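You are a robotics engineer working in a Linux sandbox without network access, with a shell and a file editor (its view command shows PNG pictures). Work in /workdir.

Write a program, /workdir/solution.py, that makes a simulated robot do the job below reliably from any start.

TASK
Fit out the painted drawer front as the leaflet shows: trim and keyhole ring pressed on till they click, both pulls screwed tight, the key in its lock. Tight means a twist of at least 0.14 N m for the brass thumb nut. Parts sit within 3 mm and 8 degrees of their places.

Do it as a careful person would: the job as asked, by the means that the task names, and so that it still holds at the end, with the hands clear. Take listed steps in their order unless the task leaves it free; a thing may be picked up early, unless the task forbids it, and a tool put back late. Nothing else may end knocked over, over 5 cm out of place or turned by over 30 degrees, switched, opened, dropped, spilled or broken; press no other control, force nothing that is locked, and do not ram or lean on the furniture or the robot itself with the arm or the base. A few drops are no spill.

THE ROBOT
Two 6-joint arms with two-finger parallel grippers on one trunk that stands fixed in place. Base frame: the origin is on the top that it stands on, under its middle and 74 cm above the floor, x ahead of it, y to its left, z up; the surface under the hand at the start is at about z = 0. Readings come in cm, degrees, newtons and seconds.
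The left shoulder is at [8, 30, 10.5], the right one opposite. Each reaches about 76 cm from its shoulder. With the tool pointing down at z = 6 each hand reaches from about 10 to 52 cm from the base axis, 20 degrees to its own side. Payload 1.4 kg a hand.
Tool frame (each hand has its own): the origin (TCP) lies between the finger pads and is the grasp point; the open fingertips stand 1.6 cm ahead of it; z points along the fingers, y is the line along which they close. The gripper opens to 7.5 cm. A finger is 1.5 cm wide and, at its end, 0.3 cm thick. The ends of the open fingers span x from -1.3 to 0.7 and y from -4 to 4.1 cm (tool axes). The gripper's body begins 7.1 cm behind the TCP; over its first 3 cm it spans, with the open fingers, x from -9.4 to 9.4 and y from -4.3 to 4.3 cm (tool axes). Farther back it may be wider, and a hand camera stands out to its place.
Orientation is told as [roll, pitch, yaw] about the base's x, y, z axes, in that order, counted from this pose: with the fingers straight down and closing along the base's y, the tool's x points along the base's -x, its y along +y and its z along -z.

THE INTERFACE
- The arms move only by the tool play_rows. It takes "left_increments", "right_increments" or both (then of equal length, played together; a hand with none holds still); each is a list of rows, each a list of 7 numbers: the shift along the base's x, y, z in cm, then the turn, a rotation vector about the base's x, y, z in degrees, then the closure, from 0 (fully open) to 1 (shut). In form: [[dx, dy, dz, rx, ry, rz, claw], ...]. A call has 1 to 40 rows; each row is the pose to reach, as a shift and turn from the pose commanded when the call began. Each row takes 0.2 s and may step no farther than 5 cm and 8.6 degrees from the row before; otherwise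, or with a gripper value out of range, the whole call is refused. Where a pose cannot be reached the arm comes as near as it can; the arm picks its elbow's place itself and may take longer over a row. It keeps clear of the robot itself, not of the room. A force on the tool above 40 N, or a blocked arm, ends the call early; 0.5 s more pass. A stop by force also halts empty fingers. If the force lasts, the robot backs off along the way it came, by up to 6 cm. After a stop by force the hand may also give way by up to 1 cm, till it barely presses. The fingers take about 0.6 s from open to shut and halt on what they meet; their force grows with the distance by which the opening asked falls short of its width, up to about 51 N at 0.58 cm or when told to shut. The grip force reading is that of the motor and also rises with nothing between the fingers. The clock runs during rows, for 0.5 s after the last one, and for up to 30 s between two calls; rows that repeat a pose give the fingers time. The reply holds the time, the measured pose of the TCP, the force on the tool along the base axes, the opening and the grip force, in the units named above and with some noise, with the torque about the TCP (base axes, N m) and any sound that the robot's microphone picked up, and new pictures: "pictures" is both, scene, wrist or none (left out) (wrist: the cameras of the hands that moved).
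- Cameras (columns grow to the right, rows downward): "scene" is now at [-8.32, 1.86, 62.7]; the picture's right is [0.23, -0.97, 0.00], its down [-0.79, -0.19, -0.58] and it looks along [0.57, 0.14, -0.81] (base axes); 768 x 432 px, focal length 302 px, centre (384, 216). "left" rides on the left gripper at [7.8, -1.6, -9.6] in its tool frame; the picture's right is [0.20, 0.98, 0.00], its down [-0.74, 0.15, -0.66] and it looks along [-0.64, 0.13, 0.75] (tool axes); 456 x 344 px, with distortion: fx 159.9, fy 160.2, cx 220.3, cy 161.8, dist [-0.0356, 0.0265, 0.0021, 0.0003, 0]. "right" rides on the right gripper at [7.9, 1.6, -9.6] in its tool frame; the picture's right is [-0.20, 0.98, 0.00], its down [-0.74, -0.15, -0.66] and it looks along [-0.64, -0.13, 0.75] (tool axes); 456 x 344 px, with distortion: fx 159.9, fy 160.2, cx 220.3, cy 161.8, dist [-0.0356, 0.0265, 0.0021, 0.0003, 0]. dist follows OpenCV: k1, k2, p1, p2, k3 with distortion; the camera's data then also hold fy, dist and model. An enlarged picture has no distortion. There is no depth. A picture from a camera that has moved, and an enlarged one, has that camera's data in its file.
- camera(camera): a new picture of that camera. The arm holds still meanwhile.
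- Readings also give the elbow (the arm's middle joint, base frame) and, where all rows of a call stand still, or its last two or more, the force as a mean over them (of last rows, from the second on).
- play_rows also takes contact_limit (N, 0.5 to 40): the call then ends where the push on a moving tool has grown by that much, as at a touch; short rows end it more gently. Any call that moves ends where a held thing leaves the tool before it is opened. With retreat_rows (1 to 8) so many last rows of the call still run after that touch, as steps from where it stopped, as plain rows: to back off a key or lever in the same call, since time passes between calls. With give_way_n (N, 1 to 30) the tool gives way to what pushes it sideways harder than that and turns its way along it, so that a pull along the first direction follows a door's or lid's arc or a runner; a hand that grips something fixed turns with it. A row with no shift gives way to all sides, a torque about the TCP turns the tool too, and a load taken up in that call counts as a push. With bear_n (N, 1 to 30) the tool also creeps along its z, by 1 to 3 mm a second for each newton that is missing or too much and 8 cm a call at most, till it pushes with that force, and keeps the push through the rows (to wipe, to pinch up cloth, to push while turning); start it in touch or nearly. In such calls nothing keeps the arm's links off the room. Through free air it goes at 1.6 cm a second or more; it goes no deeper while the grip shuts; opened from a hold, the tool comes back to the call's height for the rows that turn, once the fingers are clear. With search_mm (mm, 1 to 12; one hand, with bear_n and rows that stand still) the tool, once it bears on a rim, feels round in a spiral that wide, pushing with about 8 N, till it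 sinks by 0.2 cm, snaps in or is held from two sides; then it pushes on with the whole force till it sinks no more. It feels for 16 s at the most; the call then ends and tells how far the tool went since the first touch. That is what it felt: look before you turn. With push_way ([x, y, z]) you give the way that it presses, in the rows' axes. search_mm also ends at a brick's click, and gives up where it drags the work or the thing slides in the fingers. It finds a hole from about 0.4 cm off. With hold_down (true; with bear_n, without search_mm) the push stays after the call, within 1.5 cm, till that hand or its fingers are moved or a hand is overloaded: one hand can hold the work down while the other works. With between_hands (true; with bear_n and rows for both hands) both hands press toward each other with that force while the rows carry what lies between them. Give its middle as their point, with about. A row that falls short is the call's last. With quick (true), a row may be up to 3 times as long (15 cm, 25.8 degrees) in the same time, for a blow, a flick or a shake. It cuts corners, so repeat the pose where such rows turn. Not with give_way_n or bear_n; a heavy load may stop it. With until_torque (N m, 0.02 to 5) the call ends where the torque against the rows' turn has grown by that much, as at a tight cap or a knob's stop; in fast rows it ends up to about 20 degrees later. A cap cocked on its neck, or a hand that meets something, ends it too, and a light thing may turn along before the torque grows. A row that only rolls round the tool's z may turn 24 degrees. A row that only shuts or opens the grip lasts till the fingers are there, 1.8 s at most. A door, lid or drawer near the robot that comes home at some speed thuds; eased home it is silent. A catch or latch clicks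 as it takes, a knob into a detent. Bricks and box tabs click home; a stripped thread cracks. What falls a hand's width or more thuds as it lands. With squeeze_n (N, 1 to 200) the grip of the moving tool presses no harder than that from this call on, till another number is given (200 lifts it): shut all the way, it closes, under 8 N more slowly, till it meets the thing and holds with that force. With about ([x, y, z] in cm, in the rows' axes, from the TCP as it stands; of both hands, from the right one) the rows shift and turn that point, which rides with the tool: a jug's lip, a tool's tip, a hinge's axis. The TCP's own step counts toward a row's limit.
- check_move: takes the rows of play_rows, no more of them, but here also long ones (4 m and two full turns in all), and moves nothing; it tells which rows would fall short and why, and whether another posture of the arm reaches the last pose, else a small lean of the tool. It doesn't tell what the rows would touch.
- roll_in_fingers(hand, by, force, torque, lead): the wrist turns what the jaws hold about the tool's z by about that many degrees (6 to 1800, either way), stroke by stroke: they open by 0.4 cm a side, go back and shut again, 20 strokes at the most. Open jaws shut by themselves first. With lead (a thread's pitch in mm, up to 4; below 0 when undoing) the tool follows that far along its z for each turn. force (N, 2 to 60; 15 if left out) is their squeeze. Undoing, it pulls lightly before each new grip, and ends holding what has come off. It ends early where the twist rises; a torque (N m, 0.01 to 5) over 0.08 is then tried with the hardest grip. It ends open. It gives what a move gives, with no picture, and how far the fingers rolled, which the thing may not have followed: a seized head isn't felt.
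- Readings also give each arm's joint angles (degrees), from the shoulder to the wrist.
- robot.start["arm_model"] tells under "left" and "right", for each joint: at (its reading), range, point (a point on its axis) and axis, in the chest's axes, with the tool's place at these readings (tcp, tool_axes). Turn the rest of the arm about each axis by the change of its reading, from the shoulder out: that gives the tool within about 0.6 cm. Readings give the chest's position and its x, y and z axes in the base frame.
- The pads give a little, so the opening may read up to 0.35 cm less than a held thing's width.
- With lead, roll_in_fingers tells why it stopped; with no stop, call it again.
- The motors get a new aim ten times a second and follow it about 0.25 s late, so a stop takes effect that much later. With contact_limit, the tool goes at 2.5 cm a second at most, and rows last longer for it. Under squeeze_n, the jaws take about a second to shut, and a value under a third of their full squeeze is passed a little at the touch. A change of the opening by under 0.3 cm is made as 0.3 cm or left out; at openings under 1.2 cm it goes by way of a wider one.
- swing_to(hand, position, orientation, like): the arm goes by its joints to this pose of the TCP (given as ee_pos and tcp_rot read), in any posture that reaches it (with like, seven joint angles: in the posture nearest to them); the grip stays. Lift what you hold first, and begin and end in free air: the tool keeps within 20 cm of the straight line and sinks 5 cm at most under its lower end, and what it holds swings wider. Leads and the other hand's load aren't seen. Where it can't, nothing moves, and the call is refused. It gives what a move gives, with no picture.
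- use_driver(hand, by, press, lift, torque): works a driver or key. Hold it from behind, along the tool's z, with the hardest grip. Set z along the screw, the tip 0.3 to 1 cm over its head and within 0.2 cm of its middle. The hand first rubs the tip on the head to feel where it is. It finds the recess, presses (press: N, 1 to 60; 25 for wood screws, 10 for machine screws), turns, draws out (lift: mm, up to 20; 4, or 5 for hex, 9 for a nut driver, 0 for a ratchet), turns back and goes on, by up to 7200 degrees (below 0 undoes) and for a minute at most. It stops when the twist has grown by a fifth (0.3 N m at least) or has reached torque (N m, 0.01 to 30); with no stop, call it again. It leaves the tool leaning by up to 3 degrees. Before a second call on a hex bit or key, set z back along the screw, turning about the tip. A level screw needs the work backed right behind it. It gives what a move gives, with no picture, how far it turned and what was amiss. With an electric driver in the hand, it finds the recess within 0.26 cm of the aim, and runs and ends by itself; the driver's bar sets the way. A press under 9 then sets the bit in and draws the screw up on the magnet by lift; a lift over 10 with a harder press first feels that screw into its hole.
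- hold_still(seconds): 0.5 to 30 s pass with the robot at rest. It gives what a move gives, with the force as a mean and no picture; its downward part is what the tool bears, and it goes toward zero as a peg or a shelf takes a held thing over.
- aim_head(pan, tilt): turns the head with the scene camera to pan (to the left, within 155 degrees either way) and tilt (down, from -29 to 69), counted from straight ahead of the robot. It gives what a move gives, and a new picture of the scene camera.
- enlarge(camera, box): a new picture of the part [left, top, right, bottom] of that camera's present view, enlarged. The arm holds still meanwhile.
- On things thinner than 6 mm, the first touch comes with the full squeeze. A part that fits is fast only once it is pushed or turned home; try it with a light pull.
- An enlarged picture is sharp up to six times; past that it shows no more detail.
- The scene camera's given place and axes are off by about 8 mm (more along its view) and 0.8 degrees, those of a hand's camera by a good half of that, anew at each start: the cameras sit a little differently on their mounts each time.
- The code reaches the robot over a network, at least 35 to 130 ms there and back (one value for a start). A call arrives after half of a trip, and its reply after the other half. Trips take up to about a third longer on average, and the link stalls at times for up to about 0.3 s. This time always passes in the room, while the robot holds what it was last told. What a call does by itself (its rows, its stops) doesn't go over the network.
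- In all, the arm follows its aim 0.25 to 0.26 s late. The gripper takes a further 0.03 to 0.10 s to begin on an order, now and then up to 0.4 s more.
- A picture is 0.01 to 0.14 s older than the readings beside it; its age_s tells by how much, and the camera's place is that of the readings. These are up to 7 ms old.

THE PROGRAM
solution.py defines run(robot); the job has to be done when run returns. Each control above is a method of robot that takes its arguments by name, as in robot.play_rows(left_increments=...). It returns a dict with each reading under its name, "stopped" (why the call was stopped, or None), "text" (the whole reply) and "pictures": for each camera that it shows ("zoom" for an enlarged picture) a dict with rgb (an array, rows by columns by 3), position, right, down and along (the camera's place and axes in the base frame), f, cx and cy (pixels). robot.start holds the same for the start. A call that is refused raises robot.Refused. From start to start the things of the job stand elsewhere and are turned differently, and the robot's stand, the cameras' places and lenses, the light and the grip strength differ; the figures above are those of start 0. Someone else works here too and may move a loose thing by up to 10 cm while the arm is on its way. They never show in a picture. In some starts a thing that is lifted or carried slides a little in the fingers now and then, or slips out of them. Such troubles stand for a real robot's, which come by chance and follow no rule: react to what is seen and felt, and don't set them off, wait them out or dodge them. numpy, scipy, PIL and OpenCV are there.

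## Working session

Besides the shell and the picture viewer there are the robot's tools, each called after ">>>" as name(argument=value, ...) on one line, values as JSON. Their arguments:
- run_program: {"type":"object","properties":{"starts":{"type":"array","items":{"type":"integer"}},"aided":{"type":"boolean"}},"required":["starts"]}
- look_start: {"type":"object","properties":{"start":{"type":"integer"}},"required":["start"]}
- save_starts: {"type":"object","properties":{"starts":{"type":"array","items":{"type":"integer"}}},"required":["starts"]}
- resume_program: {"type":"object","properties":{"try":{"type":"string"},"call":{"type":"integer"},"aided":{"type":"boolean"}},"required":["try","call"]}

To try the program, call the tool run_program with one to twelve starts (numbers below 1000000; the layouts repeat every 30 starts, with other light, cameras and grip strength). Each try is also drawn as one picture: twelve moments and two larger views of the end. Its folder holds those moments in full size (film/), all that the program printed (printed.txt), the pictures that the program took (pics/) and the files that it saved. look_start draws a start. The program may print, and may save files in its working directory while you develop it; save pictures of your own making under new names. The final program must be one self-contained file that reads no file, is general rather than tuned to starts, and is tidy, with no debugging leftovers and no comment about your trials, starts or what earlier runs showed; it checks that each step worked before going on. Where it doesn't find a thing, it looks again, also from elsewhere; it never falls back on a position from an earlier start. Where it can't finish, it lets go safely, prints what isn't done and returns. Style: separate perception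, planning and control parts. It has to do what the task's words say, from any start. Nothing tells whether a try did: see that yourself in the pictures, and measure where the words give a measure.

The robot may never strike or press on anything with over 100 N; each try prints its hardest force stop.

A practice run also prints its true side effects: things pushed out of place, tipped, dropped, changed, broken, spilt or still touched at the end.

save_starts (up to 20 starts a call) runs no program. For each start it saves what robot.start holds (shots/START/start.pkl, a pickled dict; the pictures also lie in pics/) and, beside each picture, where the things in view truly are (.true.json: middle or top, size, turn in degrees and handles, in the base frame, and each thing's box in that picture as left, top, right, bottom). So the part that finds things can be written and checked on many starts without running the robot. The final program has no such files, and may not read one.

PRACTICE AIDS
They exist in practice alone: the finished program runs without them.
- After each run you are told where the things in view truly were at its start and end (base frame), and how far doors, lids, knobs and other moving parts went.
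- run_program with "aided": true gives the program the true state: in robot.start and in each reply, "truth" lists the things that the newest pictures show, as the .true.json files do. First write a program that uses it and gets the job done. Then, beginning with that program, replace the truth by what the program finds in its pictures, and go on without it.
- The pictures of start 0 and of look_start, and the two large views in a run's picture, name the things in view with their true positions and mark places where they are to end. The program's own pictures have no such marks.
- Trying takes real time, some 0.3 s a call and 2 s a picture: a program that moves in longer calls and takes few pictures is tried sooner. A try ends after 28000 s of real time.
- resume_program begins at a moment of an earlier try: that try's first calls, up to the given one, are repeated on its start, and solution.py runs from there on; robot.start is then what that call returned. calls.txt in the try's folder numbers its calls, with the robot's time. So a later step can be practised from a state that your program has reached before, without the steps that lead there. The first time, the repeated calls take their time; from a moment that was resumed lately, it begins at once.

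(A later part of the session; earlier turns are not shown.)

```bash
cd /workdir && cat src/p50*.py src/p55*.py src/p60*.py
```

```text
# ======================================================================================
# Planning: the arms' kinematics
# ======================================================================================

JOINTS = [0, 1, 3, 4, 5, 6]
JOINT_MARGIN = np.array([5, 5, 8, 3, 5, 4])
PARKED = np.array([-45.0, -10, 95, 70, 90, 0])
LIMB_RADIUS = 4.5


def signed_angle(axis, source, target):
    """The turn about the axis that takes the source direction nearest to the target; rows broadcast."""
    sine = (np.cross(source, target) * axis).sum(axis=-1)
    cosine = (source * target).sum(axis=-1) - (source * axis).sum(axis=-1) * (target * axis).sum(axis=-1)
    return np.degrees(np.arctan2(sine, cosine))


def turned(vectors, axis, angle):
    """The vectors turned about the axis; rows broadcast."""
    angle = np.radians(np.asarray(angle))[..., None]
    along = axis * (vectors * axis).sum(axis=-1, keepdims=True)
    return along + (vectors - along) * np.cos(angle) + np.cross(axis, vectors) * np.sin(angle)


class Linkage:
    """One arm's six joints in the kit frame: a swivel, three parallel hinges, a wrist yaw and a roll."""

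    def __init__(self, model, chest):
        self.rest = np.array(model["at"])[JOINTS]
        self.limits = np.array(model["range"])[JOINTS]
        self.points = apply(chest, np.array(model["point"])[JOINTS])
        self.axes = np.array([unit(axis) for axis in np.array(model["axis"])[JOINTS]]) @ chest[:3, :3].T
        self.tool = chest @ make_pose(Rotation.from_matrix(np.transpose(model["tool_axes"])).as_matrix(), model["tcp"])
        self.wrist = self.points[4] + self.axes[4] * ((self.points[5] - self.points[4]) @ self.axes[4])

    def chain(self, angles):
        """The tool's pose, and a point on and the direction of each joint's axis."""
        link, points, axes = np.eye(4), [], []
        for point, axis, change in zip(self.points, self.axes, angles - self.rest):
            points.append(apply(link, point))
            axes.append(link[:3, :3] @ axis)
            turn = rotation(axis * change)
            link = link @ make_pose(turn, point - turn @ point)
        return link @ self.tool, np.array(points), np.array(axes)

    def pose(self, angles):
        return self.chain(angles)[0]

    def solve(self, poses):
        """The elbow-up joint angles for each pose; not a number where the arm is too short."""
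        change = np.asarray(poses) @ inverse(self.tool)
        swivel, hinge, yaw, roll = self.axes[[0, 1, 4, 5]]
        foot, shoulder, elbow, cuff = self.points[:4]
        wrist = change[..., :3, :3] @ self.wrist + change[..., :3, 3] - foot
        first = signed_angle(swivel, np.cross(hinge, Z_AXIS), wrist)
        wrist, roll_now, yaw_now = (turned(v, swivel, -first) for v in (wrist, change[..., :3, :3] @ roll,
                                                                        change[..., :3, :3] @ yaw))
        pitch = signed_angle(hinge, np.cross(hinge, roll), np.cross(hinge, roll_now))
        span = wrist + foot - turned(self.wrist - cuff, hinge, pitch) - shoulder
        upper, lower = elbow - shoulder, cuff - elbow
        lengths = np.linalg.norm([upper, lower], axis=1)
        cosine = ((span ** 2).sum(axis=-1) - lengths @ lengths) / (2 * lengths.prod())
        third = np.degrees(np.arccos(np.where(np.abs(cosine) < 1, cosine, np.nan))) - signed_angle(hinge, upper, lower)
        second = signed_angle(hinge, upper + turned(lower, hinge, third), span)
        yaw_axis = turned(yaw, hinge, pitch)
        fifth = signed_angle(yaw_axis, turned(roll, hinge, pitch), roll_now)
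        sixth = signed_angle(roll_now, yaw_axis, yaw_now)
        angles = self.rest + np.stack([first, second, third, pitch - second - third, fifth, sixth], axis=-1)
        middle = self.limits.mean(axis=1)
        return (angles - middle + 180) % 360 - 180 + middle

    def slack(self, angles):
        """How many degrees the angles keep from the nearest limit; below zero where they can't be taken."""
        room = np.minimum(angles - self.limits[:, 0], self.limits[:, 1] - angles) - JOINT_MARGIN
        return np.nan_to_num(room, nan=-180).min(axis=-1)

    def limbs(self, angles):
        """The arm from its foot to its camera, as a list of (start, end, radius)."""
        tool, points, _ = self.chain(angles)
        nodes = [points[0] - 7 * Z_AXIS, points[0] + 7 * Z_AXIS, *points[2:4], *apply(tool, [(-4.4, 0, -11), (6, 0, -9.5)])]
        return [(start, end, LIMB_RADIUS) for start, end in zip(nodes, nodes[1:])]

    def upper_arms(self, angles):
        """The shoulder and the elbow at each set of angles."""
        foot, shoulder, elbow = self.points[:3]
        change = angles - self.rest
        elbow = shoulder + turned(elbow - shoulder, self.axes[1], change[..., 1])
        return [foot + turned(point - foot, self.axes[0], change[..., 0]) for point in (shoulder, elbow)]


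class ArmErrors:
    """A Kalman filter for where the tool truly is, given what the motors read.

    Its state holds the arm's footing (shift and turn), and each joint's offset, sag under its load, and play.
    """
    PLAY = np.array([0.25, 0.2, 0.2, 0.3, 0.4, 0.5])
    PLAY_TRAVEL = 25.0
    USUAL_LOADS = np.array([1, 90, 45, 10, 8, 8])
    JITTER = np.diag([0.02] * 3 + [0.06] * 3) ** 2

    def __init__(self, linkage, angles):
        self.linkage, self.angles = linkage, angles
        self.state = np.zeros(24)
        self.covariance = np.diag(np.r_[1.0, 1.0, 0.5, 0.4, 0.4, 1.0, [1.5] * 6, [1.2] * 6, self.PLAY] ** 2)

    def loads(self, angles):
        tool, points, axes = self.linkage.chain(angles)
        masses = [(2, 1.5, points[2]), (3, 1.0, points[3]), (6, 0.8, apply(tool, (-3.5, 0, -10)))]
        torques = sum(mass * (np.arange(6) < joints) * (np.cross(place - points, -Z_AXIS) * axes).sum(axis=1)
                      for joints, mass, place in masses)
        return torques / self.USUAL_LOADS

    def footing(self):
        foot = make_pose(position=self.linkage.points[0])
        return nudged(foot, self.state[:6]) @ inverse(foot)

    def slips(self, angles):
        """By how much the joints truly stand off these readings."""
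        offsets, sags, play = self.state[6:].reshape(3, 6)
        return offsets + sags * self.loads(angles) + play

    def true_pose(self, angles):
        return self.footing() @ self.linkage.pose(angles + self.slips(angles))

    def correction(self, angles):
        """The motion that takes the pose read at these angles to the true one."""
        return self.true_pose(angles) @ inverse(self.linkage.pose(angles))

    def angles_for(self, poses):
        """Roughly the angles to be read when the tool truly has each of the poses."""
        return self.linkage.solve(inverse(self.footing()) @ poses) - self.slips(self.angles)

    def reading_for(self, pose):
        """The pose to be read when the tool truly has this one."""
        reading = pose
        for _ in range(3):
            angles = self.linkage.solve(reading)
            reading = inverse(self.correction(self.angles if np.isnan(angles).any() else angles)) @ pose
        return reading

    def follow(self, angles):
        """The play of the joints is the less known the farther they have moved."""
        kept = np.r_[np.ones(18), np.full(6, np.exp(-np.linalg.norm(angles - self.angles) / self.PLAY_TRAVEL))]
        self.angles, self.state = angles, self.state * kept
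        self.covariance = self.covariance * np.outer(kept, kept) + np.diag((1 - kept ** 2) * np.tile(self.PLAY, 4) ** 2)

    def slopes(self):
        tool, points, axes = self.linkage.chain(self.angles)
        joints = np.vstack([np.radians(np.cross(axes, tool[:3, 3] - points)).T, axes.T])
        return np.hstack([carried_to(tool[:3, 3] - points[0]), joints, joints * self.loads(self.angles), joints])

    def doubt(self):
        """The covariance of the tool's pose."""
        slopes = self.slopes()
        return slopes @ self.covariance @ slopes.T + self.JITTER

    def learn(self, step, covariance):
        """Takes in a sighting that has moved the believed pose by the step and narrowed its doubt to the covariance."""
        doubt = self.doubt()
        gain = self.covariance @ self.slopes().T @ np.linalg.inv(doubt)
        self.state = self.state + gain @ step
        self.covariance = self.covariance - gain @ (doubt - covariance) @ gain.T


# ======================================================================================
# Planning: clearance, routes and grasps
# ======================================================================================

def finger_samples():
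    """Points on the faces of the finger on the +y side, with the jaws shut."""
    sections = np.array([FINGER_TIP, FINGER_WAIST, FINGER_ROOT])
    sections[0, :, 2] = FINGERTIP
    sections = np.vstack([np.linspace(sections[0], sections[1], 8), np.linspace(sections[1], sections[2], 4)[1:]])
    return np.vstack([np.linspace(section[:2], section[2:], 5).reshape(-1, 3) for section in sections])


def housing_samples():
    """Points on the gripper's carriages, its motors and its camera."""
    def grid(*ranges):
        return np.array(list(itertools.product(*(np.linspace(*r) for r in ranges))))
    motors = np.vstack([at_height(circle(3.2, (-4.4, 0), 8), z) for z in (-11, -15, -19)])
    return np.vstack([grid((-8, 0.7, 5), (-5.5, 5.5, 7), (-7, -7, 1)), grid((2, 9.4, 5), (-3, 3, 4), (-11, -8.2, 2)), motors])


FINGER_SAMPLES, HOUSING_SAMPLES = finger_samples(), housing_samples()
PAD = np.array([-0.05, 0, FINGERTIP - 0.4])
TAKING_PLAY, LEAVING_PLAY = 1.4, 0.8


def both_fingers(gap):
    finger = FINGER_SAMPLES + [0, gap / 2, 0]
    return np.vstack([finger, finger * [1, -1, 1]])


def tool_axes(yaw, lean=0.0):
    """The fingers turned about z from straight down, and leaning about the line along which they close."""
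    return rotation(yaw * Z_AXIS) @ rotation(lean * Y_AXIS) @ FINGERS_DOWN


def distance_to_segment(points, start, end):
    run = end - start
    share = np.clip(((points - start) * run).sum(axis=-1) / (run * run).sum(axis=-1), 0, 1)
    return np.linalg.norm(points - start - share[..., None] * run, axis=-1)


def shortfall(room, wanted, scale):
    return np.clip((wanted - room) / scale, 0, 1)


class Workspace:
    """Where one arm can hold its gripper, given the rest of the robot and the things on the table.

    The rest of the robot is a list of limbs (start, end, radius).
    """
    HOVER = 3.0

    def __init__(self, errors, others, relief, clutter):
        self.errors, self.linkage, self.others = errors, errors.linkage, others
        self.relief, self.clutter = relief, clutter

    def room_to_robot(self, poses, angles):
        points = carry_points(poses, np.vstack([HOUSING_SAMPLES[::2], both_fingers(4)[::40]]))
        shoulders, elbows = (joint[..., None, :] for joint in self.linkage.upper_arms(angles))
        limbs = [(shoulders, elbows, LIMB_RADIUS), self.linkage.limbs(self.linkage.rest)[0], *self.others]
        return np.min([distance_to_segment(points, start, end).min(axis=-1) - radius for start, end, radius in limbs], axis=0)

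    def costs(self, poses, gap):
        """How ill each pose suits the tool with that opening; infinite where it can't be taken."""
        costs = np.full(len(poses), np.inf)
        upright = np.flatnonzero((np.abs(poses[:, 2, 1]) < 0.26) & (poses[:, 2, 2] < -0.55))
        angles = self.errors.angles_for(poses[upright])
        above = self.errors.angles_for(make_pose(position=self.HOVER * Z_AXIS) @ poses[upright])
        slack = np.minimum(self.linkage.slack(angles), self.linkage.slack(above) + 2)
        reachable = np.flatnonzero(slack > 0)
        for some in np.array_split(reachable, len(reachable) // 500 + 1):
            costs[upright[some]] = self.prices(poses[upright[some]], angles[some], gap) + shortfall(slack[some], 6, 6)
        return costs

    def prices(self, poses, angles, gap):
        fingers, housing = carry_points(poses, both_fingers(gap)), carry_points(poses, HOUSING_SAMPLES)
        finger_room, housing_room = self.relief.clearance(fingers), self.relief.clearance(housing, 1.05)
        robot_room = self.room_to_robot(poses, angles)
        lean = np.degrees(np.arccos(np.clip(-poses[:, 2, 2], -1, 1)))
        prices = (15 * shortfall(finger_room, 0.1, 0.1) + 30 * shortfall(finger_room, 0, 0.6)
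                  + 3 * shortfall(self.relief.clearance(fingers, 0.15), 0.1, 0.1)
                  + shortfall(self.relief.clearance(fingers, 0.45), 0.1, 0.3)
                  + 10 * shortfall(housing_room, 1.2, 0.8) + 10 * shortfall(robot_room, 2.5, 2)
                  + 8 * shortfall(self.clutter.clearance(housing, 1.05), 1.5, 3)
                  + (lean / 20) ** 2 + 20 * np.abs(poses[:, 2, 1]) + 0.3 * (angles[:, 5] / 100) ** 2)
        return np.where((housing_room > 0) & (robot_room > 0), prices, np.inf)

    def vantage(self, places, aim, yaws):
        """The cost and the pose of the best way to have one of the places at the point `aim` of the tool's frame."""
        axes = [tool_axes(yaw, lean) for yaw in yaws for lean in range(-40, 41, 10)]
        poses = np.array([make_pose(turn, place - turn @ aim) for place in places for turn in axes])
        costs = self.costs(poses, OPEN_GAP) + np.repeat(0.1 * np.arange(len(places)), len(axes))
        return costs.min(), poses[costs.argmin()]

    def stroke(self, tool, centre):
        """The first pose and the angle of the longest clockwise turn that the tool can make about an upright axis."""
        poses = np.array([turned_about(tool, centre, -turn) for turn in range(0, 720, 6)])
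        angles = self.errors.angles_for(poses)
        free = (self.linkage.slack(angles) > 0) & (self.room_to_robot(poses, angles) > 2)
        longest = max(np.split(poses, np.flatnonzero(~free)), key=len)
        return longest[min(1, len(longest) - 1)], 6 * max(len(longest) - 2, 0)

    def lifted(self, angles, level):
        """The angles with the tool raised to the level, leaning outward as far as its reach demands."""
        pose = self.errors.true_pose(angles)
        if pose[2, 3] >= level:
            return angles
        hinge = self.linkage.chain(angles)[2][1]
        poses = np.array([nudged(pose, np.r_[0, 0, level - pose[2, 3], -lean * hinge]) for lean in range(0, 45, 3)])
        options = self.errors.angles_for(poses)
        slack = self.linkage.slack(options)
        if slack.max() < -2:
            return angles - [0, 1.2 * (level - pose[2, 3]), 0, 0, 0, 0]
        return options[np.argmax(np.minimum(slack, 0))]

    def route(self, start, goal, load):
        """Sets of angles that lead up, across and down to the goal; the load is points that ride with the tool."""
        options = []
        for level in (-2, 2, 4, 6, 8, 10, 13, 16, 20):
            nodes = [self.lifted(start, level), self.lifted(goal, level)]
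            poses = np.array([self.errors.true_pose(angles) for angles in np.linspace(*nodes, 24)])
            points = carry_points(poses, np.vstack([HOUSING_SAMPLES, load]))
            rooms = self.clutter.clearance(points, 1.05)
            wanted = min(1.5, rooms[0], rooms[-1])
            options.append((max(0, 1.5 - self.relief.clearance(points, 1.5).min()) + 0.3 * (wanted - min(wanted, rooms.min())), nodes))
            if options[-1][0] == 0:
                break
        return min(options, key=lambda option: option[0])[1] + [goal]


@dataclass
class Move:
    """One carry: a hand takes a part that lies at the source, with the grasp, and brings it to the goal."""
    side: str
    source: np.ndarray
    grasp: np.ndarray    # the tool's pose in the part's frame
    width: float
    goal: np.ndarray
    seat: np.ndarray     # None where the goal is only a stop for a new grasp
    cost: float

    def tool(self):
        return self.source @ self.grasp

    def resembles(self, other):
        step = step_between(self.tool(), other.tool())
        return self.side == other.side and np.linalg.norm(step[:3]) < 1.2 and np.linalg.norm(step[3:]) < 17


def grasps_of(kind):
    """The tool's poses in the part's frame, the part's width between the fingers in each, and what each costs."""
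    leans = np.arange(-172.5, 181, 7.5) if len(kind.rests) > 1 else np.arange(-45, 46, 7.5)
    grasps = []
    for point, yaws, width, cost in kind.pinches:
        for yaw, lean in itertools.product(yaws, leans):
            axes = tool_axes(yaw, lean)
            pose = make_pose(axes, point - axes @ PAD)
            if abs(lean) <= 45:
                pose = raised(pose, max(0, kind.floor - apply(pose, FINGER_SAMPLES)[:, 2].min()))
            grasps += [(pose, width, cost), (pose @ flat_pose(0, 0, -0.36), width, cost + 5)]
    return map(np.array, zip(*grasps))


class MovePlanner:
    """Plans how a part gets to a seat: in one carry or, where no grasp suits both ends, by way of stops."""
    STOP_COST, DIRECT_ENOUGH = 7.0, 9.0

    def __init__(self, kind, seats, spaces):
        self.kind, self.spaces = kind, spaces
        self.grasps, self.widths, self.grasp_costs = grasps_of(kind)
        self.seats = [seat for seat in seats for _ in range(kind.symmetry)]
        self.goals = np.vstack([turns_of(seat, kind.symmetry) for seat in seats])
        self.seating = self.table(make_pose(position=kind.drop * Z_AXIS) @ self.goals, LEAVING_PLAY)
        if kind.fixing == "screw":
            self.seating += np.where(self.grasps[:, 2, 2] < -0.999, 0, np.inf)
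            for table, space in zip(self.seating, spaces.values()):
                spans = np.array([space.stroke(seat @ make_pose(FINGERS_DOWN, 2 * Z_AXIS), seat[:3, 3])[1] for seat in seats])
                table += np.repeat(np.where(spans > 90, 1000 / (spans + 1) - 4, np.inf), kind.symmetry)[:, None]

    def table(self, poses, play):
        """The cost for each arm of holding the part in each of the poses with each grasp."""
        costs = np.empty((len(self.spaces), len(poses), len(self.grasps)))
        for width in np.unique(self.widths):
            some = self.widths == width
            tools = (poses[:, None] @ self.grasps[some]).reshape(-1, 4, 4)
            for table, space in zip(costs, self.spaces.values()):
                table[:, some] = space.costs(tools, width + play).reshape(len(poses), -1)
        return costs

    def taking(self, pose):
        return self.table(turns_of(pose, self.kind.spins), TAKING_PLAY) + self.grasp_costs

    def spots(self):
        """Free places in easy reach of the one arm, of the other and of both."""
        spaces = list(self.spaces.values())
        spots = spaces[0].relief.flat_spots(min(self.kind.shape.radius, 6) + 1.8)
        spots = spots[spaces[0].clutter.height(spots, 6.0) == TABLE_LEVEL] if len(spots) else spots
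        reaches = np.array([np.linalg.norm(spots[:, :2] - space.linkage.points[0, :2], axis=1) for space in spaces])
        chosen = []
        for misfit in (*np.abs(reaches - 33), *[reaches.max(axis=0) + np.maximum(36 - reaches.min(axis=0), 0)] * 2):
            apart = [spot for spot in spots[np.argsort(misfit)] if all(np.linalg.norm(spot - other) > 7 for other in chosen)]
            chosen += apart[:1]
        return chosen

    def lying(self, spot, yaw, tilt):
        axes, shape = rotation(yaw * Z_AXIS) @ rotation(tilt * Y_AXIS), self.kind.shape
        middle = axes @ (shape.low + shape.high) / 2
        return make_pose(axes, spot - [middle[0], middle[1], (shape.points @ axes[2]).min() - 0.1])

    def ways_to_stop(self):
        """Poses in which the part may come to rest, each with the poses in which to let it go."""
        kind, yaws = self.kind, range(0, 360, 30)
        for spot, tilt in itertools.product(self.spots(), kind.stops):
            if tilt == 0 and kind.spins > 1:
                tilts = np.arange(-kind.rights, kind.rights + 1, 7.5)
                yield self.lying(spot, 0, 0), np.array([self.lying(spot, *turn) for turn in itertools.product(yaws, tilts)])
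            else:
                for pose in (self.lying(spot, yaw, tilt) for yaw in yaws):
                    yield pose, pose[None]

    def stopping(self):
        """Poses in which to let go on the way, and for each arm and grasp the cost of that and of all that follows."""
        stops = list(self.ways_to_stop())
        if not stops:
            return self.goals[:0], self.seating[:, :0]
        taking = np.array([self.taking(rest).min(axis=1) for rest, _ in stops])
        releases = np.vstack([poses for _, poses in stops])
        stop_of = np.repeat(np.arange(len(stops)), [len(poses) for _, poses in stops])
        leaving = self.table(releases, LEAVING_PLAY) + self.STOP_COST + (np.arccos(releases[:, 2, 2]) % (np.pi / 2))[:, None]
        onward = self.seating.min(axis=1)
        for _ in range(3):
            costs = leaving + (taking + onward).min(axis=(1, 2))[stop_of, None]
            onward = np.minimum(onward, costs.min(axis=1))
        return releases, costs

    def best(self, pose, hands):
        """The first carry of the best way from this pose; `hands` tells by side where the tools are now."""
        sources = turns_of(pose, self.kind.spins)
        taking = self.taking(pose)
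        for costs, side in zip(taking, self.spaces):
            changes = sources[:, None] @ self.grasps - hands[side]
            costs += 0.25 * np.linalg.norm(changes[..., :3, :3], axis=(2, 3)) + 0.02 * np.linalg.norm(changes[..., :3, 3], axis=2)
        changes = self.goals - pose
        swing = np.linalg.norm(changes[:, :3, 1], axis=1) * max(self.kind.shape.radius - 5, 0)
        goals, leaving = self.goals, self.seating + (0.5 * swing + 0.03 * np.linalg.norm(changes[:, :3, 3], axis=1))[:, None]
        if (taking.min(axis=1) + leaving.min(axis=1)).min() > self.DIRECT_ENOUGH:
            goals, leaving = np.vstack([goals, self.stopping[0]]), np.hstack([leaving, self.stopping[1]])
        totals = taking.min(axis=1) + leaving.min(axis=1)
        arm, grasp = np.unravel_index(totals.argmin(), totals.shape)
        goal = leaving[arm, :, grasp].argmin()
        return Move(list(self.spaces)[arm], sources[taking[arm, :, grasp].argmin()], self.grasps[grasp], self.widths[grasp],
                    goals[goal], self.seats[goal] if goal < len(self.seats) else None, totals.min())
```

```bash
cd /workdir && cat src/p28*.py src/p30*.py
```

```text
class Relief:
    """The heights of things that stand on the table, on a grid."""
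    CELL, CORNER, CELLS = 0.15, np.array([-36.0, -66.0]), (560, 880)

    def __init__(self, pieces=()):
        self.heights = np.full(self.CELLS, TABLE_LEVEL, np.float32)
        for piece in sorted(pieces, key=lambda piece: piece.points[:, 2].max()):
            cells = (((piece.points[:, :2] - self.CORNER) / self.CELL - 0.5)[:, ::-1] * 16).astype(np.int32)
            outline = cv2.convexHull(cells) if piece.normal is None else cells
            cv2.fillPoly(self.heights, [outline], float(piece.points[:, 2].max()), shift=4)
        self.widened = {}

    @classmethod
    def places(cls):
        """The middle of each cell, on the table."""
        grid = (np.stack(np.indices(cls.CELLS, np.float32), axis=-1) + 0.5) * cls.CELL + cls.CORNER
        return np.dstack([grid, np.full(cls.CELLS, TABLE_LEVEL)])

    @classmethod
    def brush(cls, radius):
        size = 2 * int(round(radius / cls.CELL)) + 1
        return cv2.getStructuringElement(cv2.MORPH_ELLIPSE, (size, size))

    def height(self, points, margin=0.0):
        """The greatest height within the margin round each point; with a margin below zero, the least."""
        if margin not in self.widened:
            self.widened[margin] = (cv2.dilate if margin > 0 else cv2.erode)(self.heights, self.brush(abs(margin)))
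        rows, columns = (np.clip(((points[..., axis] - self.CORNER[axis]) / self.CELL).astype(int), 0, self.CELLS[axis] - 1)
                         for axis in range(2))
        return self.widened[margin][rows, columns]

    def clearance(self, points, margin=0.0):
        """How far the lowest point of each set of points stays above things."""
        return (points[..., 2] - self.height(points, margin)).min(axis=-1)

    def landings(self, shape, pose, way):
        """The poses, along the way through the given one, in which the shape comes to lie on something."""
        way = way / -way[2]
        poses = np.array([shifted(pose, way * depth) for depth in np.arange(-6, 6, 0.2)])
        rooms = self.clearance(carry_points(poses, shape.skin), -0.15)
        touches = np.flatnonzero((rooms[:-1] > 0) & (rooms[1:] <= 0))
        return [shifted(poses[index], way * min(rooms[index], 0.2)) for index in touches]

    def flat_spots(self, radius):
        """Places on and in front of the sheet where a disc of that radius would lie flat."""
        spots = np.array(list(itertools.product(np.arange(-18, 20), np.arange(-40, 41))))
        disc = np.vstack([circle(r, count=int(10 * r) + 1) for r in np.arange(radius, 0, -0.6)])
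        heights = self.height(spots[:, None] + disc, 0.45)
        return np.c_[spots, heights[:, 0]][np.ptp(heights, axis=1) < 0.05]


class Bench:
    """What is known to be on the table."""

    def __init__(self):
        self.parts, self.refuted, self.made = [], [], {}
        self.clutter = Relief()
        self.expect_key()

    def expect_key(self):
        """The key is hard to make out from afar, so it is looked for in its holder."""
        if not any(part.kind is KEY for part in self.parts):
            self.parts.append(Part(KEY, KEY_IN_HOLDER, SURE_QUALITY))

    def loose(self, kind=None):
        return [part for part in self.parts if part.seat is None and kind in (None, part.kind)]

    def free_seats(self, kind):
        return [seat for seat in kind.seats if not any(part.seat is seat for part in self.parts)]

    def refute(self, part):
        """Forgets a part that a closer look hasn't found, and distrusts its place."""
        self.parts = [other for other in self.parts if other is not part]
        self.refuted.append(part.pose[:3, 3])

    def revise(self, things, outdated):
        """Takes in newly seen things, each a list of the parts that it may be, the likeliest first.

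        Each thing becomes one part at most, and of each kind no more are kept than the board has seats for.
        """
        things = things + [[part] for part in self.loose() if part not in outdated]
        options = []
        for index, thing in enumerate(things):
            doubts = sum(np.linalg.norm(place - thing[0].pose[:3, 3]) < 2 for place in self.refuted)
            options += [(part.quality * (part.evidence / thing[0].evidence) ** 2 * 0.7 ** doubts, index, part) for part in thing]
        chosen = {}
        for merit, index, part in sorted(options, key=lambda option: -option[0]):
            room = len(self.free_seats(part.kind)) - sum(other.kind is part.kind for other in chosen.values())
            if index not in chosen and room > 0 and merit > LEAST_QUALITY:
                chosen[index] = part
        self.parts = [part for part in self.parts if part.seat is not None] + list(chosen.values())

    def remembered(self, make, parts):
        key = (make, *((part.kind.name, part.pose.tobytes(), part.seat is None) for part in parts))
        if key not in self.made:
            pieces = list(KIT.pieces)
            for part in parts:
                pieces += moved(part.kind.shape.pieces, part.pose, 0 if part.seat is None else 0.3)
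            self.made = dict([*self.made.items()][-3:] + [(key, make(pieces))])
        return self.made[key]

    def scenery(self, without=()):
        """The kit and the parts as one shape, in which the edges of loose parts don't count."""
        return self.remembered(Shape, [part for part in self.parts if part not in without])

    def relief(self, without=()):
        return self.remembered(Relief, [part for part in self.parts if part not in without])

# ======================================================================================
# Perception: fitting the models to pictures
# ======================================================================================

COLOURS = {
    "table": (80, 74, 68), "sheet": (175, 160, 130), "ply_edge": (110, 95, 65), "block": (180, 148, 98),
    "block_side": (135, 105, 65), "paint": (210, 120, 42), "paint_side": (115, 55, 28),
    "bare": (172, 142, 92), "peg": (125, 95, 58), "peg_top": (190, 152, 102), "steel": (150, 146, 140),
    "barrel": (150, 85, 35), "bright_steel": (185, 185, 185), "hole": (25, 18, 12),
    "walnut": (88, 62, 48), "walnut_side": (55, 36, 28), "gold": (215, 158, 48), "orange": (215, 100, 35),
    "teal": (45, 128, 112), "teal_side": (28, 85, 72), "brass": (140, 100, 32), "brass_face": (150, 110, 36),
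    "bore": (85, 60, 22), "key": (125, 118, 105), "key_face": (125, 112, 90), "finger": (45, 44, 42),
}
MATERIALS = list(COLOURS)
SHINY = ("brass", "brass_face", "bore", "steel", "key", "key_face", "barrel")
GROUNDS = ("table", "sheet", "block", "paint", "bare")
MIRROR_TINTS = {"brass": (0.25, 0.75, -0.2)}
NEAR_PLANE, EDGE_SPACING = 0.5, 2.7


def tones(rgb):
    """Two hue measures and a brightness; their differences hardly depend on the light."""
    logs = np.log(np.asarray(rgb, np.float32) + 8)
    red, green, blue = logs[..., 0], logs[..., 1], logs[..., 2]
    return np.stack([red - green, (red + green) / 2 - blue, 0.15 * red + 0.25 * green + 0.1 * blue], axis=-1)


def contrast(inner, outer):
    """The change of tones across an edge; zero where shine makes it unsure. Brass walls mirror the ground."""
    if inner in MIRROR_TINTS and outer in GROUNDS:
        return -np.array(MIRROR_TINTS[inner])
    change = tones(COLOURS[outer]) - tones(COLOURS[inner])
    return 0 * change if np.linalg.norm(change) < 0.45 and (inner in SHINY or outer in SHINY) else change


CONTRASTS = np.array([[contrast(inner, outer) for outer in MATERIALS] for inner in MATERIALS])


class View:
    """A picture without distortion, and the pose of its camera."""

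    def __init__(self, rgb, focal, centre, pose):
        self.rgb, self.focal, self.centre, self.pose = rgb, focal, np.asarray(centre, float), pose
        self.size = np.array(rgb.shape[1::-1])

    def smooth(self):
        return cv2.GaussianBlur(self.rgb.astype(np.float32), (0, 0), 0.7)

    def halved(self):
        width, height = self.size // 2
        rgb = cv2.resize(self.rgb[:2 * height, :2 * width], (width, height), interpolation=cv2.INTER_AREA)
        return View(rgb, self.focal / 2, self.centre / 2, self.pose)

    def cropped(self, low, high):
        return View(self.rgb[low[1]:high[1], low[0]:high[0]], self.focal, self.centre - low, self.pose)

    def window(self, points, margin):
        """The corners of the part of the picture that shows the points."""
        pixels = self.project(points)
        low = np.clip(pixels.min(axis=0) - margin, 0, self.size - 8).astype(int)
        return low, np.clip(pixels.max(axis=0) + margin, low + 8, self.size).astype(int)

    def pixels(self, in_camera):
        return self.centre + self.focal * in_camera[..., :2] / np.maximum(in_camera[..., 2:], 1e-3)

    def project(self, points):
        return self.pixels(apply(inverse(self.pose), points))

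    def scale(self, place):
        """Pixels to the centimetre at that place."""
        return self.focal / max(apply(inverse(self.pose), place)[2], 5)

    def rays(self, pixels):
        slopes = (np.asarray(pixels, float) - self.centre) / self.focal
        return np.concatenate([slopes, np.ones_like(slopes[..., :1])], axis=-1) @ self.pose[:3, :3].T

    def on_level(self, pixels, z):
        """Where the rays through the pixels meet the level z."""
        rays = self.rays(pixels)
        return self.pose[:3, 3] + rays * (z - self.pose[2, 3]) / np.minimum(rays[..., 2:], -1e-3)

    def inside(self, pixels, margin=0):
        return np.all((pixels >= margin) & (pixels < self.size - margin), axis=-1)

    def shows(self, points):
        return self.inside(self.project(points)).all()

    def sample(self, pixels, image=None):
        grid = (pixels - 0.5).astype(np.float32)
        return cv2.remap(self.smooth if image is None else image, grid[..., 0], grid[..., 1], cv2.INTER_LINEAR,
                         borderMode=cv2.BORDER_REPLICATE)

    def limits(self):
        """Planes (normal, offset) in the camera's frame that bound what it shows, with a small margin."""
        low, high = (-20 - self.centre) / self.focal, (self.size + 20 - self.centre) / self.focal
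        return np.array([[0, 0, 1, -NEAR_PLANE], [1, 0, -low[0], 0], [0, 1, -low[1], 0],
                         [-1, 0, high[0], 0], [0, -1, high[1], 0]])


def clip_polygon(points, planes):
    for plane in planes:
        side = points @ plane[:3] + plane[3]
        if len(points) == 0 or side.min() >= 0:
            continue
        after, side_after = np.roll(points, -1, axis=0), np.roll(side, -1)
        crosses = (side >= 0) != (side_after >= 0)
        share = side / np.where(crosses, side - side_after, 1)
        both = np.stack([points, points + share[:, None] * (after - points)], axis=1)
        points = both[np.c_[side >= 0, crosses]]
    return points


class Drawing:
    """What a view would show of some bodies, which are (shape, pose) pairs, the hindmost first."""

    def __init__(self, view, bodies, under=None):
        self.view, self.under = view, under
        self.ids = np.zeros(view.rgb.shape[:2], np.int32) if under is None else under.ids.copy()
        self.materials = [MATERIALS.index("table")] if under is None else list(under.materials)
        self.levels = [TABLE_LEVEL] if under is None else list(under.levels)
        self.outlines = [self.draw(shape, pose) for shape, pose in bodies]

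    def draw(self, shape, pose):
        view, planes, outlines = self.view, self.view.limits(), []
        to_camera = inverse(view.pose) @ pose
        if np.any((apply(to_camera, shape.corners) @ planes[:, :3].T + planes[:, 3]).max(axis=0) < 0):
            return outlines
        points = apply(to_camera, shape.points)
        sides = points @ planes[:, :3].T + planes[:, 3]
        hidden = (np.maximum.reduceat(sides, shape.ends[:-1]) < 0).any(axis=1)
        cut = (np.minimum.reduceat(sides, shape.ends[:-1]) < 0).any(axis=1)
        levels = np.minimum.reduceat(apply(pose, shape.points)[:, 2], shape.ends[:-1])
        for index in shape.painting_order(inverse(to_camera)[:3, 3]):
            if hidden[index]:
                continue
            piece, outline = shape.pieces[index], points[shape.ends[index]:shape.ends[index + 1]]
            if piece.normal is None:
                outline = outline[outline[:, 2] > NEAR_PLANE]
                outline = outline[cv2.convexHull(view.pixels(outline).astype(np.float32), returnPoints=False)[:, 0]]
            if cut[index]:
                outline = clip_polygon(outline, planes)
            if len(outline) < 3:
                continue
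            pixels = view.pixels(outline)
            if cv2.contourArea(pixels.astype(np.float32), True) < 0:
                outline, pixels = outline[::-1], pixels[::-1]
            cv2.fillPoly(self.ids, [np.round((pixels - 0.5) * 16).astype(np.int32)], len(self.materials), shift=4)
            outlines.append((len(self.materials), piece.weight, outline))
            self.materials.append(MATERIALS.index(piece.material))
            self.levels.append(levels[index])
        return outlines

    def material_map(self):
        return np.array(self.materials, np.uint8)[self.ids]

    def level_map(self):
        """The least height that what each pixel shows may have."""
        return np.array(self.levels, np.float32)[self.ids]

    def edges(self, body, spacing):
        """Evenly spaced samples of a body's visible edges between different materials."""
        view, outlines = self.view, [o for o in self.outlines[body] if o[1] > 0]
        if not outlines:
            return None
        starts = np.vstack([o[2] for o in outlines])
        ends = np.vstack([np.roll(o[2], -1, axis=0) for o in outlines])
        owner = np.repeat(np.arange(len(outlines)), [len(o[2]) for o in outlines])
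        run = view.pixels(ends) - view.pixels(starts)
        length = np.linalg.norm(run, axis=1) + 1e-9
        total = np.cumsum(length)
        marks = np.arange(spacing / 2, total[-1], spacing)
        index = np.searchsorted(total, marks)
        share = (1 - (total[index] - marks) / length[index])[:, None]
        near, far = (1 - share) / starts[index, 2:], share / ends[index, 2:]
        points = (near * starts[index] + far * ends[index]) / (near + far)
        normals = run[index, ::-1] * [1, -1] / length[index, None]
        pixels = view.pixels(points)
        keep = view.inside(pixels, 4)
        points, normals, pixels, owner = points[keep], normals[keep], pixels[keep], owner[index][keep]
        inner, outer = (self.ids[tuple((pixels + side * normals).astype(int).T[::-1])] for side in (-1.5, 1.8))
        ids, materials = np.array([o[0] for o in outlines])[owner], np.array(self.materials)
        points = apply(view.pose, points)
        keep = (inner == ids) & (outer < ids) & (materials[inner] != materials[outer])
        if self.under is not None and len(self.under.levels) > 1:
            keep &= points[:, 2] > np.array(self.levels)[self.under.ids[tuple(pixels.astype(int).T[::-1])]] - 0.4
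        if not keep.any():
            return None
        return Edges(view, points[keep], pixels[keep], normals[keep], materials[inner[keep]],
                     materials[outer[keep]], np.array([o[1] for o in outlines])[owner[keep]])


@dataclass
class Edges:
    """Edge samples of a model in one view, and how far from them the picture shows its edges."""
    view: View
    points: np.ndarray
    pixels: np.ndarray
    normals: np.ndarray
    inner: np.ndarray
    outer: np.ndarray
    weights: np.ndarray
    offsets: np.ndarray = None
    strengths: np.ndarray = None

    def search(self, reach):
        """Finds, along each normal, the nearby change of colour that suits the two materials best."""
        stride = max(0.5, reach / 14)
        steps = np.arange(-np.ceil(reach / stride) - 3, np.ceil(reach / stride) + 4) * stride
        lines = self.pixels[:, None] + steps[None, :, None] * self.normals[:, None]
        along = self.normals[:, None, ::-1] * [1, -1] * max(1.0, stride)
        colour = sum(self.view.sample(lines + side * along) for side in (-1, 0, 1)) / 3
        tone = tones(colour)
        change = tone[:, 4:] - tone[:, :-4]
        expected = CONTRASTS[self.inner, self.outer]
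        size = np.linalg.norm(expected, axis=1, keepdims=True)
        unsure = size == 0
        magnitude = np.linalg.norm(change, axis=2)
        matching = np.einsum("nsk,nk->ns", change, expected / np.maximum(size, 1e-6))
        response = np.where(unsure, magnitude, np.maximum(matching, 0) ** 2 / (magnitude + 1e-6))
        middle, rows = steps[2:-2], np.arange(len(lines))
        peaks = (response[:, 1:-1] >= response[:, :-2]) & (response[:, 1:-1] > response[:, 2:])
        best = 1 + np.argmax(peaks * response[:, 1:-1] * np.exp(-0.5 * (middle[1:-1] / (0.7 * reach)) ** 2), axis=1)
        self.strengths = peaks[rows, best - 1] * response[rows, best] / np.where(unsure, 0.3, 0.6 * size)[:, 0]
        self.offsets = middle[best] + stride * self.centre_of_change(colour, best + 2)
        self.strengths *= self.view.inside(self.pixels + self.offsets[:, None] * self.normals, 2)
        return self

    @staticmethod
    def centre_of_change(colour, index):
        """Where, counted from the index, each line of colours is half way through its change."""
        window = np.clip(index[:, None] + np.arange(-3, 4), 0, colour.shape[1] - 1)
        local = colour[np.arange(len(colour))[:, None], window]
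        slope = np.maximum(np.einsum("nsk,nk->ns", np.diff(local, axis=1), local[:, -1] - local[:, 0]), 0) ** 2
        return slope @ (np.arange(6) - 2.5) / (slope.sum(axis=1) + 1e-9)

    def trust(self):
        return self.weights * np.clip((self.strengths - 0.12) / 0.4, 0, 1)

    def linearised(self, change, origin):
        """Residuals in pixels once the body has undergone a change, and their slopes for a further step."""
        view, points = self.view, apply(change, self.points)
        in_camera = apply(inverse(view.pose), points)
        residuals = ((view.pixels(in_camera) - self.pixels) * self.normals).sum(axis=1) - self.offsets
        slope = np.c_[self.normals, -(self.normals * in_camera[:, :2]).sum(axis=1) / in_camera[:, 2]]
        slope = slope * (view.focal / in_camera[:, 2:]) @ view.pose[:3, :3].T
        return residuals, np.c_[slope, np.radians(np.cross(points - origin, slope))]


@dataclass
class Fit:
    pose: np.ndarray
    covariance: np.ndarray
    match: float = 0.0


def spread(shift, turn, axes=np.eye(3), lever=np.zeros(3)):
    """The covariance of a pose that may shift along and turn about the axes, about a point a lever away."""
    mixing = np.zeros((6, 6))
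    mixing[:3, :3] = axes * shift
    mixing[3:, 3:] = axes * turn
    mixing[:3, 3:] = np.radians(np.cross(lever, mixing[3:, 3:].T)).T
    return mixing @ mixing.T


def fit_shape(views, shape, prior, covariance, width, behind=(), in_front=(), enough=0.0, tries=8):
    """Moves a shape until its edges lie on those of the views, which at first may be `width` pixels off.

    It is drawn toward the prior pose as firmly as the covariance says. Until the match is good enough,
    it is tried again from other poses round about.
    """
    grounds = [Drawing(view, behind) for view in views]
    steps = np.random.default_rng(0).multivariate_normal(np.zeros(6), covariance, tries - 1)
    fits = []
    for step in (np.zeros(6), *steps):
        fits.append(settle(grounds, shape, nudged(prior, step), prior, covariance, width / (1.5 if fits else 1), in_front))
        if fits[-1].match >= enough:
            break
    return max(fits, key=lambda fit: fit.match)


def settle(grounds, shape, pose, prior, covariance, width, in_front):
    """One fit from a first pose, with edge searches that narrow step by step."""
    firmness = np.linalg.inv(covariance)
    finest = max(ground.view.focal for ground in grounds)
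    for reach in [reach for reach in (40, 28, 20, 14, 9, 6) if reach <= width] + [4, 3, 2]:
        found = [Drawing(ground.view, [(shape, pose), *in_front], ground).edges(0, EDGE_SPACING) for ground in grounds]
        found = [edges.search(max(2.0, reach * edges.view.focal / finest)) for edges in found if edges is not None]
        if not found:
            return Fit(prior, covariance)
        drawn = inverse(pose)
        widths = np.concatenate([np.full(len(e.points), max(2.0, reach * e.view.focal / finest)) for e in found])
        trust = np.concatenate([e.trust() for e in found])
        for narrowing in (0.8, 0.6, 0.45, 0.3, 0.3):
            residuals, slopes = map(np.concatenate, zip(*(e.linearised(pose @ drawn, pose[:3, 3]) for e in found)))
            weights = trust / (1 + (residuals / (narrowing * widths)) ** 2) ** 2 / (0.45 * widths) ** 2
            normal = slopes.T @ (slopes * weights[:, None]) + firmness
            step = np.linalg.solve(normal, firmness @ step_between(pose, prior) - slopes.T @ (weights * residuals))
            pose = nudged(pose, step)
    counted = np.concatenate([e.weights for e in found])
    match = (np.minimum(2 * trust, counted) / (1 + (residuals / 1.2) ** 4)).sum() / (counted.sum() + 1)
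    return Fit(pose, np.linalg.inv(normal), match)
```

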